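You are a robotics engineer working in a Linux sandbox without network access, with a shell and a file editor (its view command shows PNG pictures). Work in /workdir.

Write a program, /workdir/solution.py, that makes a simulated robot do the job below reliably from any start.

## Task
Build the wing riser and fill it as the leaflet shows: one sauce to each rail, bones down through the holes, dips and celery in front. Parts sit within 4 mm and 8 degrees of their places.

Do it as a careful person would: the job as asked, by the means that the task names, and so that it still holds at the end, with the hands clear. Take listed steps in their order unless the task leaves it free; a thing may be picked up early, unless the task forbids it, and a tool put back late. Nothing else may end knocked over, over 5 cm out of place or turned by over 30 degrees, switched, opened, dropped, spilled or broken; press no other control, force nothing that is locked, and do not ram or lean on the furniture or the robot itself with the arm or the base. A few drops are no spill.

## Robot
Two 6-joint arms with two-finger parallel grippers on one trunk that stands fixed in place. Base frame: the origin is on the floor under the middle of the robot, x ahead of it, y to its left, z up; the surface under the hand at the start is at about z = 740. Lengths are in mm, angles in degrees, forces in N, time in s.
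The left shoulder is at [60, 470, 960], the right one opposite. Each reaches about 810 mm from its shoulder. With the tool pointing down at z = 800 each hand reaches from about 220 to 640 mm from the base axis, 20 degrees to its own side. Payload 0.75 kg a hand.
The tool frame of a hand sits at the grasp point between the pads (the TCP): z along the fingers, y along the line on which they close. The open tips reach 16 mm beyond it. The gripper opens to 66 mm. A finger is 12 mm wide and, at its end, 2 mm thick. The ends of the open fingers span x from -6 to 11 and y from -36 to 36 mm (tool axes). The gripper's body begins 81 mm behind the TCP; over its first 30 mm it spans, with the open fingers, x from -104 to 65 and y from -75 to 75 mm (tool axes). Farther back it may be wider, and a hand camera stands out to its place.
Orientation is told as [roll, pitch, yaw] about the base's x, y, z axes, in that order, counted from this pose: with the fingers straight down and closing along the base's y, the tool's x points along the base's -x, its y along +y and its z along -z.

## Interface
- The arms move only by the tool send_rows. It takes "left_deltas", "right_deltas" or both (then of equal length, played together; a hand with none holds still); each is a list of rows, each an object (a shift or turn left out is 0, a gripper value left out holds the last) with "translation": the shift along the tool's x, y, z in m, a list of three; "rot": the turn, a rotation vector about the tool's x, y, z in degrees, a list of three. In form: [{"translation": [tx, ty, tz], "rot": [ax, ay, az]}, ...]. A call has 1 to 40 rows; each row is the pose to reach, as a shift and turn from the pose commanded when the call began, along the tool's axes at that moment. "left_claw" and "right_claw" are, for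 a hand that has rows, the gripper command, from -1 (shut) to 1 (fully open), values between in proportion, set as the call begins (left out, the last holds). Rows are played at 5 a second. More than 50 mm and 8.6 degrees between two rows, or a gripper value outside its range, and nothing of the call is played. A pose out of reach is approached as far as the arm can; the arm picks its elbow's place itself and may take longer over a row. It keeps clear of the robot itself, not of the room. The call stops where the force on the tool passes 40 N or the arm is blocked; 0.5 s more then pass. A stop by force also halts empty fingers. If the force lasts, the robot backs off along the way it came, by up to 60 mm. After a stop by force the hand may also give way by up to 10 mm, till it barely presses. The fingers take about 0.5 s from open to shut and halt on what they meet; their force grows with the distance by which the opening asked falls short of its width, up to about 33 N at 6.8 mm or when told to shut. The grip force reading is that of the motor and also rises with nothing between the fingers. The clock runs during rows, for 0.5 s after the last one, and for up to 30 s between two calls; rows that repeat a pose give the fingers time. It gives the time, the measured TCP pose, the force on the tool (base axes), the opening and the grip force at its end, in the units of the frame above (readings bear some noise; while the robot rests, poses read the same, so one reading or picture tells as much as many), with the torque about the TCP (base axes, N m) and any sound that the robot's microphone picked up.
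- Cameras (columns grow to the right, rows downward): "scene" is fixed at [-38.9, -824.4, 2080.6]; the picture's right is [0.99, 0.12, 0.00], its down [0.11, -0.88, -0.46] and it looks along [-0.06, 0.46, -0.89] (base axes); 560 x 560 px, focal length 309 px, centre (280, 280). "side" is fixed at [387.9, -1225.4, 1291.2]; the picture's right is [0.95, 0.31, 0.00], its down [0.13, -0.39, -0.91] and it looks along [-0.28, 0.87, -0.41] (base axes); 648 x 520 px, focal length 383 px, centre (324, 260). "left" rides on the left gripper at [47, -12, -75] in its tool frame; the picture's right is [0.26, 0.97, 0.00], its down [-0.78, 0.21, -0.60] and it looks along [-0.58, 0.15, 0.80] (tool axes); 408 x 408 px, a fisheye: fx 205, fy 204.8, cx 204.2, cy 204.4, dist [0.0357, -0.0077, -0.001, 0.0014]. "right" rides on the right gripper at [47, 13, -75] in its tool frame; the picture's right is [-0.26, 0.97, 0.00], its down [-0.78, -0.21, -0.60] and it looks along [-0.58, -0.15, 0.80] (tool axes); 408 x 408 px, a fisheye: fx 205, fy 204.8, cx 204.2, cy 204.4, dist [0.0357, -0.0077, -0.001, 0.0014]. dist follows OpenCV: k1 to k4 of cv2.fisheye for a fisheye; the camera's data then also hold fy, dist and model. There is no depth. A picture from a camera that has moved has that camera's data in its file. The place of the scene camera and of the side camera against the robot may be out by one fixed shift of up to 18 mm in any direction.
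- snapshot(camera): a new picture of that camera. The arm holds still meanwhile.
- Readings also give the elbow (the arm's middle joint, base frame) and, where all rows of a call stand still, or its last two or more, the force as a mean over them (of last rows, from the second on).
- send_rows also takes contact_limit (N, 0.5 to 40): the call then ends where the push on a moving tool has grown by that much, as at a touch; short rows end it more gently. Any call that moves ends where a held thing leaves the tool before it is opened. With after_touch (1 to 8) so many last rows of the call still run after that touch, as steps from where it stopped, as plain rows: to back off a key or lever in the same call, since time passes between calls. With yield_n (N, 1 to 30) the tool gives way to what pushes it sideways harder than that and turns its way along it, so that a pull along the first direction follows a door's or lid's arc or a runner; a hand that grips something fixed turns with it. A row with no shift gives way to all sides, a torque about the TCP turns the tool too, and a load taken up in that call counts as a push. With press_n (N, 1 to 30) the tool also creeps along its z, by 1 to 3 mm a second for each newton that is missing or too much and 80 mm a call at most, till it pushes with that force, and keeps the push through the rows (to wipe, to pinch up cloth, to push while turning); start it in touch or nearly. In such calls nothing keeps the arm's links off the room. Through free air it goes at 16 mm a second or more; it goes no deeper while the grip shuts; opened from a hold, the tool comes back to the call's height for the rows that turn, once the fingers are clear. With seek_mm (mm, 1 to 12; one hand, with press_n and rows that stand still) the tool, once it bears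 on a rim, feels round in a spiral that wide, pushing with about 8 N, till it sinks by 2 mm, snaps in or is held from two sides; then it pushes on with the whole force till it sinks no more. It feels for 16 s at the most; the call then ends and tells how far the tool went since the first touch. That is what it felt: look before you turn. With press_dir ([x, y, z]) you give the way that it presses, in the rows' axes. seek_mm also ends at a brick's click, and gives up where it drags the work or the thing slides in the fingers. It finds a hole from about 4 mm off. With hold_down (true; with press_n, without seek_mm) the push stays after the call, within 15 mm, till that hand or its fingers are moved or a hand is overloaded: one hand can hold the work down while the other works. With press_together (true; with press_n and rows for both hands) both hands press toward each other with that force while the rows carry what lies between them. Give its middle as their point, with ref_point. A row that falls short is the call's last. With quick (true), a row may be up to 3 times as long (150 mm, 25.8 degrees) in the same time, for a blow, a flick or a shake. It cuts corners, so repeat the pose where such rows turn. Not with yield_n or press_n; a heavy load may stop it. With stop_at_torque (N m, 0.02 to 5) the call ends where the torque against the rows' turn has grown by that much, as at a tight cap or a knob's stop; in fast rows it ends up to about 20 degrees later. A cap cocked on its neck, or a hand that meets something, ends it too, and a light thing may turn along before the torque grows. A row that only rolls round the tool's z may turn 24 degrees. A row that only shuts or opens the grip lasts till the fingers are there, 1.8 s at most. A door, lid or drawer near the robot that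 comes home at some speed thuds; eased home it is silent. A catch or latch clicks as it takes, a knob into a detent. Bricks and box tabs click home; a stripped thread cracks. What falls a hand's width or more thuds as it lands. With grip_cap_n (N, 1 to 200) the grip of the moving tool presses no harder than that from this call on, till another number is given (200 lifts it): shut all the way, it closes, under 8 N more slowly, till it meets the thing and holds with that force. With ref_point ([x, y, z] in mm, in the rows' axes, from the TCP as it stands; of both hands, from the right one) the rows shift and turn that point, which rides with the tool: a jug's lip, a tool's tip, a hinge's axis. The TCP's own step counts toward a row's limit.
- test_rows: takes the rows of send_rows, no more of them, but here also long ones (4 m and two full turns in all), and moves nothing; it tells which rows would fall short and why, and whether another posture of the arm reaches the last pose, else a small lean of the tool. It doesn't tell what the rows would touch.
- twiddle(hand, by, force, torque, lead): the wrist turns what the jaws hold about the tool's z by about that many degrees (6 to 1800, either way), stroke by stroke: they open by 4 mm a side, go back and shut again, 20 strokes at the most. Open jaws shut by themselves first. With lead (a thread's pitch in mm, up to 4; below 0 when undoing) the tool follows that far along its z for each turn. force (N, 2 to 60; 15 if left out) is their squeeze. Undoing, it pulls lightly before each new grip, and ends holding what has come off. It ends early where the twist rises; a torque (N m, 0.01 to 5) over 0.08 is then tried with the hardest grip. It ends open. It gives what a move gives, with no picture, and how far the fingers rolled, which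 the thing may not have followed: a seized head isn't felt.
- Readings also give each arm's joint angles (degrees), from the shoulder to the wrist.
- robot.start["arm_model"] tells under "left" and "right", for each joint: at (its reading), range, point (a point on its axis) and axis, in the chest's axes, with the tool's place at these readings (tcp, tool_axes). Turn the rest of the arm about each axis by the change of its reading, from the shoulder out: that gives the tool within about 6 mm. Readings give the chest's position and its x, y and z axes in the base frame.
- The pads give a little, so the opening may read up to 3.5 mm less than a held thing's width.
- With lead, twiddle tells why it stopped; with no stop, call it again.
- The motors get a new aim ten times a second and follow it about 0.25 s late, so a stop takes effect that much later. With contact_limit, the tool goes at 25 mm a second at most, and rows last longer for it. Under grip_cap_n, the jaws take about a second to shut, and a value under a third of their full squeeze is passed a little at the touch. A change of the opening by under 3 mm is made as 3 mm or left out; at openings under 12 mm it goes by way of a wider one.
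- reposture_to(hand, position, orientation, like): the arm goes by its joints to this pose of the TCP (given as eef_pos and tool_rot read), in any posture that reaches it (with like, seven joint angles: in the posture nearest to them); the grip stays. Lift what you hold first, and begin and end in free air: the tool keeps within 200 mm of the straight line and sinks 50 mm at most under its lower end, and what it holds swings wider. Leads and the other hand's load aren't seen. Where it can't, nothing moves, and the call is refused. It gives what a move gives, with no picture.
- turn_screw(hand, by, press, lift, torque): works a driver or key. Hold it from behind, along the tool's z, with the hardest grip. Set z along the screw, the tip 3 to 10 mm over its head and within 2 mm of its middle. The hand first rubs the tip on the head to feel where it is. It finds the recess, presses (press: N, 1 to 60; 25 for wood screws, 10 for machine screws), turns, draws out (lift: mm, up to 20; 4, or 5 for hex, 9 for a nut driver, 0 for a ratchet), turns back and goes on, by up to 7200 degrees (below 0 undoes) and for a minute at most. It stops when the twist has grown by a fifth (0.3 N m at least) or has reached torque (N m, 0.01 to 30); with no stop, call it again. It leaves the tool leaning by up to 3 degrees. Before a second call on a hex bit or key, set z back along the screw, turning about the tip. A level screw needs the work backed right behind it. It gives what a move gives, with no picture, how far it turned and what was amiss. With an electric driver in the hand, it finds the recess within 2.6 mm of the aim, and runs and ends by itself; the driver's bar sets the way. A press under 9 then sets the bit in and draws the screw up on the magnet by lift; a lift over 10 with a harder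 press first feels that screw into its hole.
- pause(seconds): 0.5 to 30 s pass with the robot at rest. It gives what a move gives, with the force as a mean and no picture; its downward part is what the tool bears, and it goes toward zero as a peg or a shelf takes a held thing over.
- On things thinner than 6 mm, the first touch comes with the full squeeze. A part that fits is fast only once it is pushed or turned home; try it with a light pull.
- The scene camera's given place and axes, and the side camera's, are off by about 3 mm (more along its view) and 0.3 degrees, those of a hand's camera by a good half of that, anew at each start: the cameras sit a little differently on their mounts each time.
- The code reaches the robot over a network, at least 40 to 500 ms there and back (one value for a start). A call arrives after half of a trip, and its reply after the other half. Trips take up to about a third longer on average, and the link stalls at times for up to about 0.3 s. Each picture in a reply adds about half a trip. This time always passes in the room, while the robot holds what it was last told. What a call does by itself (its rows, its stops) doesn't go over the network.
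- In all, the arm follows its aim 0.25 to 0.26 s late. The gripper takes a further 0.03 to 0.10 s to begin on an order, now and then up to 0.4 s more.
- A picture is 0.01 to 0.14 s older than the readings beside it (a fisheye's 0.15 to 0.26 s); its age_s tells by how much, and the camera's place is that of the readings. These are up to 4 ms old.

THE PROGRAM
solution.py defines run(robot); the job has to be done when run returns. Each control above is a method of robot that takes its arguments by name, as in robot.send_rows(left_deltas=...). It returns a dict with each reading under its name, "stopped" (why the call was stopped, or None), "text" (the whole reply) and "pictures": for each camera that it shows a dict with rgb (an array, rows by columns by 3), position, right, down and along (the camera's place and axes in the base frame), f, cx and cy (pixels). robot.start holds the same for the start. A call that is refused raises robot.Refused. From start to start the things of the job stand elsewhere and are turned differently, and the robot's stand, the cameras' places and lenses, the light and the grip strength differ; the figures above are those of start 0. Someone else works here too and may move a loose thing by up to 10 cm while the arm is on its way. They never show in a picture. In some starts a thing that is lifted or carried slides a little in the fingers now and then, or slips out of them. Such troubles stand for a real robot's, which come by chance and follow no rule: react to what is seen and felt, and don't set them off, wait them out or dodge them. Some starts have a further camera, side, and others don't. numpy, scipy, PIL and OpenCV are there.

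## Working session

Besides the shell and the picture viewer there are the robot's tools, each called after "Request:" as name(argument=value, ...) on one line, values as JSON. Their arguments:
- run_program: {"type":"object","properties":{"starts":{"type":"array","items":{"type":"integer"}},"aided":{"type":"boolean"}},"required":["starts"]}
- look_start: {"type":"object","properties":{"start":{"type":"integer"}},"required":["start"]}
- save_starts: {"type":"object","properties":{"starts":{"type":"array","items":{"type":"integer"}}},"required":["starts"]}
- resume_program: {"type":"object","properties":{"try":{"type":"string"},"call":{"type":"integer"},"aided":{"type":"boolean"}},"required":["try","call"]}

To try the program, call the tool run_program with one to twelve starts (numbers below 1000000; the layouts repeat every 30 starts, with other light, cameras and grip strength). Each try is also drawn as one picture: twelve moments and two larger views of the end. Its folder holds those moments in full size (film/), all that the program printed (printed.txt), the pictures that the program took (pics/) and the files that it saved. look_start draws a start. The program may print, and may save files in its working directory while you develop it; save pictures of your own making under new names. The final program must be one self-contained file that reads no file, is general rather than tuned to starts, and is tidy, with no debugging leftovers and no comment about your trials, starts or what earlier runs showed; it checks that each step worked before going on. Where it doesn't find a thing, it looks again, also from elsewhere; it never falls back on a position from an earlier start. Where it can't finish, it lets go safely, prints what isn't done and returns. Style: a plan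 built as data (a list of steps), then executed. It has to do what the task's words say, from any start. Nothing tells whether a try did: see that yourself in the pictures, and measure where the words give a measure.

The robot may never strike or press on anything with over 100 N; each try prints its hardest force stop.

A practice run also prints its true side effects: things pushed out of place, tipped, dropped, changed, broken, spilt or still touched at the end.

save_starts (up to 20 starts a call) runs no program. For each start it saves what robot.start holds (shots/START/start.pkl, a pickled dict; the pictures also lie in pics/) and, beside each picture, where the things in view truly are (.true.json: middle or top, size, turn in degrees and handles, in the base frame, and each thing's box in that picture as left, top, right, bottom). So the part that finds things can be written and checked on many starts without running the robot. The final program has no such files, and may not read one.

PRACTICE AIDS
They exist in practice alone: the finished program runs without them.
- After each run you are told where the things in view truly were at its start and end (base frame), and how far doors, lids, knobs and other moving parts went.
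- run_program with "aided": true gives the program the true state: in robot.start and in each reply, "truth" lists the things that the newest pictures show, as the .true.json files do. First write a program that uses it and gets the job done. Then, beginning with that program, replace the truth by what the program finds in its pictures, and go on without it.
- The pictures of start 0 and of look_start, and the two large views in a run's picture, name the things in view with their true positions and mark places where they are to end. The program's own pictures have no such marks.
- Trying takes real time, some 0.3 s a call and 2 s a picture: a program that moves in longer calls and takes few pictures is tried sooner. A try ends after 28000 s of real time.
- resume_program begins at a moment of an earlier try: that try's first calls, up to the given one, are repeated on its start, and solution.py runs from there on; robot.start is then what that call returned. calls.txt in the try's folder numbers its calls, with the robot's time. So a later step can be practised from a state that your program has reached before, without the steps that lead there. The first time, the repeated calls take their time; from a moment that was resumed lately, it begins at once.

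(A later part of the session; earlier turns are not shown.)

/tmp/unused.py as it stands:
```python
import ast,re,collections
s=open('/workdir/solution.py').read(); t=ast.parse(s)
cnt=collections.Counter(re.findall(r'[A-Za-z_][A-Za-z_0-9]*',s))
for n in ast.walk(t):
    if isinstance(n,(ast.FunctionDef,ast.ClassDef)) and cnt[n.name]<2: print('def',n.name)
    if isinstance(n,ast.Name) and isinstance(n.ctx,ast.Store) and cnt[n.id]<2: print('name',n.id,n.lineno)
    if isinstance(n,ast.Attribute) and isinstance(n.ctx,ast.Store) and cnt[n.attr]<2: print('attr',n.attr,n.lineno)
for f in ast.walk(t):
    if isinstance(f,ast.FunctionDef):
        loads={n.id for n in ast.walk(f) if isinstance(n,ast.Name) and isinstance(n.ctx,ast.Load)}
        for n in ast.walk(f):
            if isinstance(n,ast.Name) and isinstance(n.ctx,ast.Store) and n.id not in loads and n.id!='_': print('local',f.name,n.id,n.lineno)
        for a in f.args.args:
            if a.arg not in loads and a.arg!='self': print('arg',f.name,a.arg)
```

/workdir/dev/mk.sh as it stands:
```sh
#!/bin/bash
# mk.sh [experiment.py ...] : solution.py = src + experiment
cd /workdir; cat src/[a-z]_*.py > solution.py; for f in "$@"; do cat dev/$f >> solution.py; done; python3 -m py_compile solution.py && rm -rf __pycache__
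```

Request:
run_program(starts=[355,377,25,16], aided=true)

```text
start 355: the program ran to its end; ended at 1292 s after 781 calls; force stops 0; side effects: none; picture: runs/047_start355/film.png
truly, at the start (base frame, mm): wing riser board middle [509.0, 31.0, 752.0], turned -91.0 degrees; drip pan middle [465.0, 318.0, 752.0], turned -90.0 degrees; stepped side middle [469.0, 477.0, 802.0], turned -90.0 degrees; stepped side middle [469.0, 433.0, 802.0], turned -90.0 degrees; wing rail middle [570.0, 365.0, 757.0], turned -90.0 degrees; buffalo chicken lollipop middle [556.0, -225.0, 760.0], turned -87.0 degrees; buffalo chicken lollipop middle [659.0, -279.0, 760.0], turned -87.0 degrees; buffalo chicken lollipop middle [452.0, -171.0, 760.0], turned -87.0 degrees; wing rail middle [626.0, 365.0, 757.0], turned -90.0 degrees; barbecue chicken lollipop middle [652.0, -159.0, 760.0], turned -87.0 degrees; barbecue chicken lollipop middle [456.0, -230.0, 760.0], turned -87.0 degrees; barbecue chicken lollipop middle [559.0, -284.0, 760.0], turned -87.0 degrees; wing rail middle [682.0, 365.0, 757.0], turned -90.0 degrees; lemon chicken lollipop middle [459.0, -290.0, 760.0], turned -87.0 degrees; lemon chicken lollipop middle [552.0, -165.0, 760.0], turned -87.0 degrees; lemon chicken lollipop middle [655.0, -218.0, 760.0], turned -87.0 degrees
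truly, at the end (base frame, mm): wing riser board middle [510.0, 31.0, 752.0], turned -91.0 degrees; drip pan middle [549.0, 30.0, 768.0], turned 89.0 degrees; stepped side middle [552.0, 128.0, 806.0], turned -91.0 degrees; stepped side middle [547.0, -68.0, 806.0], turned -91.0 degrees; wing rail middle [505.0, 30.0, 815.0], turned -92.0 degrees; buffalo chicken lollipop middle [556.0, -225.0, 760.0], turned -87.0 degrees; buffalo chicken lollipop middle [659.0, -279.0, 760.0], turned -87.0 degrees; buffalo chicken lollipop middle [452.0, -171.0, 760.0], turned -87.0 degrees; wing rail middle [596.0, 30.0, 855.0], turned -92.0 degrees; barbecue chicken lollipop middle [652.0, -159.0, 760.0], turned -87.0 degrees; barbecue chicken lollipop middle [456.0, -230.0, 760.0], turned -87.0 degrees; barbecue chicken lollipop middle [559.0, -284.0, 760.0], turned -87.0 degrees; wing rail middle [550.0, 29.0, 835.0], turned -92.0 degrees; lemon chicken lollipop middle [595.0, -29.0, 857.0], turned -93.0 degrees; lemon chicken lollipop middle [597.0, 30.0, 857.0], turned 118.0 degrees; lemon chicken lollipop middle [598.0, 88.0, 857.0], turned 130.0 degrees
The wing riser is built and filled.
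c781 p302 t1292 cpu122 []

start 377: the program ran to its end; ended at 1096 s after 742 calls; force stops 0; side effects: none; picture: runs/047_start377/film.png
truly, at the start (base frame, mm): wing riser board middle [554.0, 55.0, 752.0], turned -88.0 degrees; drip pan middle [465.0, 318.0, 752.0], turned -90.0 degrees; stepped side middle [469.0, 477.0, 802.0], turned -90.0 degrees; stepped side middle [469.0, 433.0, 802.0], turned -90.0 degrees; wing rail middle [570.0, 365.0, 757.0], turned -90.0 degrees; buffalo chicken lollipop middle [541.0, -195.0, 760.0], turned -90.0 degrees; buffalo chicken lollipop middle [642.0, -254.0, 760.0], turned -90.0 degrees; buffalo chicken lollipop middle [441.0, -136.0, 760.0], turned -90.0 degrees; wing rail middle [626.0, 365.0, 757.0], turned -90.0 degrees; barbecue chicken lollipop middle [641.0, -134.0, 760.0], turned -90.0 degrees; barbecue chicken lollipop middle [441.0, -195.0, 760.0], turned -90.0 degrees; barbecue chicken lollipop middle [542.0, -255.0, 760.0], turned -90.0 degrees; wing rail middle [682.0, 365.0, 757.0], turned -90.0 degrees; lemon chicken lollipop middle [442.0, -255.0, 760.0], turned -90.0 degrees; lemon chicken lollipop middle [541.0, -135.0, 760.0], turned -90.0 degrees; lemon chicken lollipop middle [641.0, -194.0, 760.0], turned -90.0 degrees
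truly, at the end (base frame, mm): wing riser board middle [555.0, 56.0, 752.0], turned -88.0 degrees; drip pan middle [594.0, 57.0, 768.0], turned 92.0 degrees; stepped side middle [591.0, 155.0, 806.0], turned -88.0 degrees; stepped side middle [598.0, -41.0, 806.0], turned -88.0 degrees; wing rail middle [549.0, 55.0, 815.0], turned -88.0 degrees; buffalo chicken lollipop middle [541.0, -195.0, 760.0], turned -90.0 degrees; buffalo chicken lollipop middle [642.0, -255.0, 760.0], turned -90.0 degrees; buffalo chicken lollipop middle [441.0, -136.0, 760.0], turned -90.0 degrees; wing rail middle [641.0, 58.0, 855.0], turned -88.0 degrees; barbecue chicken lollipop middle [641.0, -135.0, 760.0], turned -90.0 degrees; barbecue chicken lollipop middle [441.0, -195.0, 760.0], turned -90.0 degrees; barbecue chicken lollipop middle [542.0, -255.0, 760.0], turned -90.0 degrees; wing rail middle [595.0, 56.0, 835.0], turned -88.0 degrees; lemon chicken lollipop middle [644.0, 0.0, 857.0], turned -26.0 degrees; lemon chicken lollipop middle [641.0, 57.0, 857.0], turned 166.0 degrees; lemon chicken lollipop middle [638.0, 115.0, 857.0], turned 121.0 degrees
The wing riser is built and filled.
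c742 p278 t1095 cpu124 []

start 25: the program ran to its end; ended at 1077 s after 799 calls; force stops 0; side effects: none; picture: runs/047_start25/film.png
truly, at the start (base frame, mm): wing riser board middle [509.0, 31.0, 752.0], turned -91.0 degrees; drip pan middle [465.0, 318.0, 752.0], turned -90.0 degrees; stepped side middle [469.0, 477.0, 802.0], turned -90.0 degrees; stepped side middle [469.0, 433.0, 802.0], turned -90.0 degrees; wing rail middle [570.0, 365.0, 757.0], turned -90.0 degrees; buffalo chicken lollipop middle [556.0, -225.0, 760.0], turned -87.0 degrees; buffalo chicken lollipop middle [659.0, -279.0, 760.0], turned -87.0 degrees; buffalo chicken lollipop middle [452.0, -171.0, 760.0], turned -87.0 degrees; wing rail middle [626.0, 365.0, 757.0], turned -90.0 degrees; barbecue chicken lollipop middle [652.0, -159.0, 760.0], turned -87.0 degrees; barbecue chicken lollipop middle [456.0, -230.0, 760.0], turned -87.0 degrees; barbecue chicken lollipop middle [559.0, -284.0, 760.0], turned -87.0 degrees; wing rail middle [682.0, 365.0, 757.0], turned -90.0 degrees; lemon chicken lollipop middle [459.0, -290.0, 760.0], turned -87.0 degrees; lemon chicken lollipop middle [552.0, -165.0, 760.0], turned -87.0 degrees; lemon chicken lollipop middle [655.0, -218.0, 760.0], turned -87.0 degrees
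truly, at the end (base frame, mm): wing riser board middle [510.0, 30.0, 752.0], turned -91.0 degrees; drip pan middle [550.0, 30.0, 768.0], turned 89.0 degrees; stepped side middle [552.0, 127.0, 806.0], turned -91.0 degrees; stepped side middle [548.0, -68.0, 806.0], turned -91.0 degrees; wing rail middle [505.0, 30.0, 815.0], turned -91.0 degrees; buffalo chicken lollipop middle [556.0, -225.0, 760.0], turned -87.0 degrees; buffalo chicken lollipop middle [659.0, -279.0, 760.0], turned -87.0 degrees; buffalo chicken lollipop middle [452.0, -171.0, 760.0], turned -87.0 degrees; wing rail middle [551.0, 29.0, 835.0], turned -91.0 degrees; barbecue chicken lollipop middle [652.0, -159.0, 760.0], turned -87.0 degrees; barbecue chicken lollipop middle [456.0, -231.0, 760.0], turned -87.0 degrees; barbecue chicken lollipop middle [559.0, -284.0, 760.0], turned -87.0 degrees; wing rail middle [597.0, 29.0, 855.0], turned -91.0 degrees; lemon chicken lollipop middle [596.0, -29.0, 857.0], turned -91.0 degrees; lemon chicken lollipop middle [597.0, 29.0, 857.0], turned 118.0 degrees; lemon chicken lollipop middle [598.0, 87.0, 857.0], turned -61.0 degrees
Trying again: the yellow lollipop has swung in the fingers.
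The wing riser is built and filled.
c799 p318 t1077 cpu121 ['15:the yellow lollipop has swung in the fingers']

start 16: the program ran to its end; ended at 1443 s after 823 calls; force stops 0; side effects: none; picture: runs/047_start16/film.png
truly, at the start (base frame, mm): wing riser board middle [532.0, 116.0, 752.0], turned -90.0 degrees; drip pan middle [468.0, 370.0, 752.0], turned -91.0 degrees; stepped side middle [475.0, 529.0, 802.0], turned -91.0 degrees; stepped side middle [474.0, 485.0, 802.0], turned -91.0 degrees; wing rail middle [574.0, 415.0, 757.0], turned -91.0 degrees; buffalo chicken lollipop middle [550.0, -149.0, 760.0], turned -94.0 degrees; buffalo chicken lollipop middle [646.0, -216.0, 760.0], turned -94.0 degrees; buffalo chicken lollipop middle [454.0, -83.0, 760.0], turned -94.0 degrees; wing rail middle [630.0, 414.0, 757.0], turned -91.0 degrees; barbecue chicken lollipop middle [654.0, -96.0, 760.0], turned -94.0 degrees; barbecue chicken lollipop middle [450.0, -142.0, 760.0], turned -94.0 degrees; barbecue chicken lollipop middle [546.0, -209.0, 760.0], turned -94.0 degrees; wing rail middle [686.0, 414.0, 757.0], turned -91.0 degrees; lemon chicken lollipop middle [446.0, -202.0, 760.0], turned -94.0 degrees; lemon chicken lollipop middle [554.0, -89.0, 760.0], turned -94.0 degrees; lemon chicken lollipop middle [650.0, -156.0, 760.0], turned -94.0 degrees
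truly, at the end (base frame, mm): wing riser board middle [532.0, 116.0, 752.0], turned -90.0 degrees; drip pan middle [573.0, 117.0, 768.0], turned 90.0 degrees; stepped side middle [572.0, 18.0, 806.0], turned -90.0 degrees; stepped side middle [573.0, 214.0, 806.0], turned -90.0 degrees; wing rail middle [527.0, 115.0, 815.0], turned -90.0 degrees; buffalo chicken lollipop middle [544.0, -181.0, 760.0], turned -94.0 degrees; buffalo chicken lollipop middle [639.0, -248.0, 760.0], turned -94.0 degrees; buffalo chicken lollipop middle [448.0, -115.0, 760.0], turned -94.0 degrees; wing rail middle [572.0, 116.0, 835.0], turned -90.0 degrees; barbecue chicken lollipop middle [647.0, -128.0, 760.0], turned -94.0 degrees; barbecue chicken lollipop middle [444.0, -174.0, 760.0], turned -94.0 degrees; barbecue chicken lollipop middle [540.0, -241.0, 760.0], turned -94.0 degrees; wing rail middle [619.0, 115.0, 855.0], turned -90.0 degrees; lemon chicken lollipop middle [619.0, 57.0, 857.0], turned -56.0 degrees; lemon chicken lollipop middle [619.0, 115.0, 857.0], turned 124.0 degrees; lemon chicken lollipop middle [619.0, 173.0, 857.0], turned 115.0 degrees
The wing riser is built and filled.
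c823 p314 t1443 cpu133 []
```

```bash
cd /workdir; for s in 355 377 25 16; do echo == $s; sed -n '/STEP .* lollipop/,$p' runs/047_start$s/log.txt | grep -E "STEP|watcher|ROLLED|insert|true|SUNK|fingers|TROUBLE|STRAIGHT|inspected" | cut -c1-170; done
```

```text
== 355
#15 c378 p144 t627 cpu57 STEP 15 lollipop yellow
    c422 p154 t715 watcher az 59 el 19 own-to-bone 14
    ROLLED -1
    insert True true tilt 3
    seat meat, true 3
      true 2
#18 c478 p190 t782 cpu79 STEP 16 lollipop yellow
    c503 p194 t824 watcher az -80 el 31 own-to-bone 90
    ROLLED 1
    insert True true tilt 2
    seat meat, true 2
      true 2
#20 c541 p218 t871 cpu85 STEP 17 lollipop yellow
    c584 p228 t957 watcher az 59 el 20 own-to-bone 61
    ROLLED -1
    insert False true tilt 0
    insert False true tilt 1
    c617 p248 t1001 watcher az 0 el 22 own-to-bone 59
    insert True true tilt 0
    seat meat, true 0
      true 2
#23 c651 p268 t1049 cpu104 STEP 18 celery None
    c699 p278 t1147 watcher az 99 el 36 own-to-bone 83
    SUNK [-3.1, 4.1, 7.8]
    fingers 28 28.1 [410.6 141.8 776.3]
#26 c715 p286 t1170 cpu114 STEP 19 celery None
    c742 p290 t1227 watcher az -79 el 25 own-to-bone 42
    SUNK [0.6, 0.0, 0.5]
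    fingers 28 18.4 [403.  -83.6 775.2]
    fingers 0 17.2 [403.  -83.6 775.2]
    fingers 28 28.3 [403.4 -83.5 779.5]
  c781 p302 t1292 inspected [] pan v4 1.0 -0.6 1; rai v5 0.7 0.7 1; rai v5 0.7 0.7 0; rai v5 0.9 0.7 0; sid v4 0.8 -0.1 1; sid v4 0.6 0.0 0; lol v5 1.7 -0.2 2; lol v4 1.2
== 377
#15 c371 p138 t539 cpu51 STEP 15 lollipop yellow
    c394 p142 t573 watcher az -60 el 19 own-to-bone 97
    ROLLED -1
    insert True true tilt 1
    seat meat, true 1
      true 2
#17 c423 p160 t603 cpu56 STEP 16 lollipop yellow
    c466 p170 t689 watcher az 60 el 20 own-to-bone 80
    ROLLED 1
    insert True true tilt 0
    seat meat, true 0
      true 2
#20 c501 p192 t725 cpu80 STEP 17 lollipop yellow
    c547 p202 t804 watcher az 60 el 21 own-to-bone 13
    ROLLED -1
    insert False true tilt 9
    insert True true tilt 4
    seat meat, true 4
      true 2
#23 c610 p242 t869 cpu102 STEP 18 celery None
    c658 p252 t962 watcher az 80 el 25 own-to-bone 80
    SUNK [-7.1, 3.8, 7.9]
    fingers 28 17.7 [453.  161.9 774.5]
    fingers 0 17.1 [453.1 161.6 774.5]
    fingers 28 28.1 [450.9 166.  776.7]
#26 c679 p260 t993 cpu114 STEP 19 celery None
    c701 p264 t1034 watcher az -80 el 25 own-to-bone 38
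    SUNK [-0.6, -0.7, 3.9]
    fingers 28 18.3 [464.4 -67.4 774.3]
    fingers 0 17.4 [464.2 -67.4 774.3]
    fingers 28 28.4 [466.  -65.1 780.9]
  c742 p278 t1095 inspected [] pan v5 2.2 -2.2 1; rai v4 0.1 0.5 0; rai v4 0.8 0.5 1; rai v4 0.9 0.7 1; sid v5 0.4 0.8 1; sid v2 0.3 -0.3 1; lol v4 1.4 -0.6 2; lol v5 2.5
== 25
#15 c388 p154 t515 cpu51 STEP 15 lollipop yellow
    c434 p164 t592 watcher az 60 el 19 own-to-bone 16
    ROLLED -1
    insert False true tilt 9
    insert False true tilt 14
    c464 p182 t627 watcher az -20 el 21 own-to-bone 27
  #18 c466 p184 t627 TROUBLE the yellow lollipop has swung in the fingers
#19 c475 p186 t645 cpu70 STEP 15 lollipop yellow
    c479 p186 t651 watcher az 60 el 19 own-to-bone 15
    insert True true tilt 1
    seat meat, true 1
      true 1
#21 c515 p208 t687 cpu76 STEP 16 lollipop yellow
    c536 p212 t717 watcher az -79 el 32 own-to-bone 89
    ROLLED 1
    insert True true tilt 1
    seat meat, true 1
      true 1
#23 c574 p236 t752 cpu83 STEP 17 lollipop yellow
    c617 p246 t822 watcher az 19 el 20 own-to-bone 10
    ROLLED -1
    insert False true tilt 11
    insert False true tilt 8
    c644 p262 t849 watcher az 79 el 45 own-to-bone 13
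    insert True true tilt 1
    seat meat, true 1
      true 1
#26 c680 p284 t888 cpu102 STEP 18 celery None
    c726 p294 t976 watcher az 100 el 36 own-to-bone 78
    SUNK [-4.0, 4.0, 9.8]
    fingers 28 28.1 [420.3 143.9 777. ]
#29 c742 p302 t994 cpu113 STEP 19 celery None
    c765 p306 t1034 watcher az -79 el 25 own-to-bone 40
    SUNK [-0.7, -1.0, 6.4]
    fingers 28 28.5 [412.9 -81.3 776.6]
  c799 p318 t1077 inspected [] pan v5 2.0 -0.9 1; rai v5 0.8 0.5 0; rai v5 0.2 0.5 1; rai v5 0.8 0.4 1; sid v5 0.8 0.7 1; sid v4 0.2 0.1 0; lol v5 1.8 0.5 1; lol v4 1.7 1
== 16
#15 c456 p182 t788 cpu71 STEP 15 lollipop yellow
    c480 p186 t830 watcher az -80 el 19 own-to-bone 103
    ROLLED -1
    insert True true tilt 1
    seat meat, true 1
      true 1
#17 c515 p208 t878 cpu77 STEP 16 lollipop yellow
    c560 p218 t975 watcher az 59 el 20 own-to-bone 63
    ROLLED 1
    insert True true tilt 1
    seat meat, true 1
      true 1
#20 c610 p250 t1038 cpu97 STEP 17 lollipop yellow
    c655 p260 t1134 watcher az 59 el 20 own-to-bone 60
    ROLLED -1
    insert True true tilt 1
    seat meat, true 1
      true 0
#23 c684 p278 t1173 cpu113 STEP 18 celery None
    c734 p288 t1276 watcher az 79 el 26 own-to-bone 79
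    SUNK [-0.6, 2.4, 3.1]
    fingers 28 18.0 [437.9 236.  774.8]
    fingers 0 17.1 [437.9 235.6 774.7]
    fingers 28 28.4 [438.5 235.9 779.4]
#26 c752 p294 t1308 cpu123 STEP 19 celery None
    c777 p298 t1362 watcher az -80 el 25 own-to-bone 8
    SUNK [-4.6, -5.8, 4.1]
    fingers 28 17.7 [457.2   6.3 773.2]
    fingers 0 17.1 [457.4   6.4 773. ]
    fingers 28 28.1 [458.7   6.3 780.3]
  c823 p314 t1443 inspected [] pan v5 0.6 -0.9 1; rai v5 0.7 0.5 1; rai v5 1.3 0.8 1; rai v5 0.8 0.7 1; sid v5 0.4 0.5 0; sid v4 0.8 -0.1 1; lol v4 1.9 0.8 1; lol v5 1.9 
```

```bash
cd /workdir; dev/mk.sh; cp -r src /tmp/src_048; cp solution.py /tmp/final_048.py; diff /tmp/final_045.py solution.py; awk 'length>130' solution.py | wc -l; python3 /tmp/unused.py; grep -nE "open\(|pickle|truth|import " solution.py; sed -n 1,25p solution.py
```

```text
1700a1701,1702
> # How far meat may have rolled in the fingers, with its bone's end moving along a line of sight.
> ROLLED = (5, 5, 0, 0, 0, 0)
1981a1984,1993
>     def open_over_pocket(self, hand, thing):
>         """Fingers that halt early as they open are wedged in the pocket and would carry the board along; they rise first."""
>         for _ in range(3):
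>             self.set_fingers(hand, thing.grip.opening)
>             if self.world.widths[hand] > thing.grip.opening - 3:
>                 return
>             self.set_fingers(hand, 0, KINDS[thing.kind].squeeze)
>             self.glide(hand, shifted(self.world.tool(hand), Z * 4), pace=4, free=False)
>         raise Trouble(f"the fingers can't open at the {thing}")
> 
1986c1998,2001
<         self.set_fingers(hand, self.roomy_opening(hand, thing.grip) if goes_through_hole(errand) else thing.grip.opening)
---
>         if KINDS[thing.kind].drop:
>             self.open_over_pocket(hand, thing)
>         else:
>             self.set_fingers(hand, self.roomy_opening(hand, thing.grip) if goes_through_hole(errand) else thing.grip.opening)
1991a2007,2017
>     def post_watcher(self, errand):
>         """Have the other hand's camera look on, across the carrying hand's line of sight and across its own last one."""
>         hand, thing, place, _, watcher = errand
>         world, kind, seat = self.world, KINDS[thing.kind], place.seat()
>         own, low = unit((seat - world.camera(hand))[:3, 3]), 3 * (kind.turns > 2)
>         last = unit((seat - world.camera(watcher))[:3, 3] * [1, 1, 0]) if watcher else np.zeros(3)
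>         sights = (apply(seat, kind.feet)[:, None] + AROUND + Z * (kind.entry - 2)).reshape(-1, 3)
>         posted = self.go_and_see(OTHER[hand], sights, 190,
>                                  lambda ways: -3 * (ways @ own) ** 2 - low * ways[:, 2] ** 2 - 8 * (ways @ last) ** 2)
>         return errand._replace(watcher=OTHER[hand]) if posted else errand
> 
1994d2019
<         world, kind, seat = self.world, KINDS[thing.kind], place.seat()
1996,2001c2021,2029
<         self.travel(hand, tool_over(errand, kind.entry + 14))
<         own, low = unit(seat[:3, 3] - world.camera(hand)[:3, 3]), 3 * (kind.turns > 2)
<         sights = (apply(seat, kind.feet)[:, None] + AROUND + Z * (kind.entry - 2)).reshape(-1, 3)
<         if self.go_and_see(OTHER[hand], sights, 190, lambda ways: -3 * (ways @ own) ** 2 - low * ways[:, 2] ** 2):
<             errand = errand._replace(watcher=OTHER[hand])
<         if not any(self.insert(errand) for _ in range(4)):
---
>         self.travel(hand, tool_over(errand, KINDS[thing.kind].entry + 14))
>         for _ in range(3):
>             errand = self.post_watcher(errand)
>             if any(self.insert(errand) for _ in range(2)):
>                 break
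>             if goes_through_hole(errand):
>                 self.world.loosen(thing, spread_of(*ROLLED))
>                 self.stray(errand)
>         else:
0
def run
def __str__
7:import contextlib
8:import functools
9:import itertools
10:from collections import namedtuple
12:import cv2
13:import numpy as np
14:from scipy.spatial.transform import Rotation
"""Build the wing riser and fill it as the leaflet shows.

The hand cameras match models of the parts to their pictures.  One Kalman filter holds
the poses of the parts together with the errors of both arms, so every picture also
calibrates the arm that took it.  Lengths are in mm, angles in degrees.
"""
import contextlib
import functools
import itertools
from collections import namedtuple

import cv2
import numpy as np
from scipy.spatial.transform import Rotation

# ---------------------------------------------------------------- geometry

X, Y, Z = np.eye(3)
RAD = np.pi / 180
TABLE = 740.0
AROUND = np.array([0 * X, 11 * X, -11 * X, 11 * Y, -11 * Y])


def unit(v):
    v = np.asarray(v, float)
```

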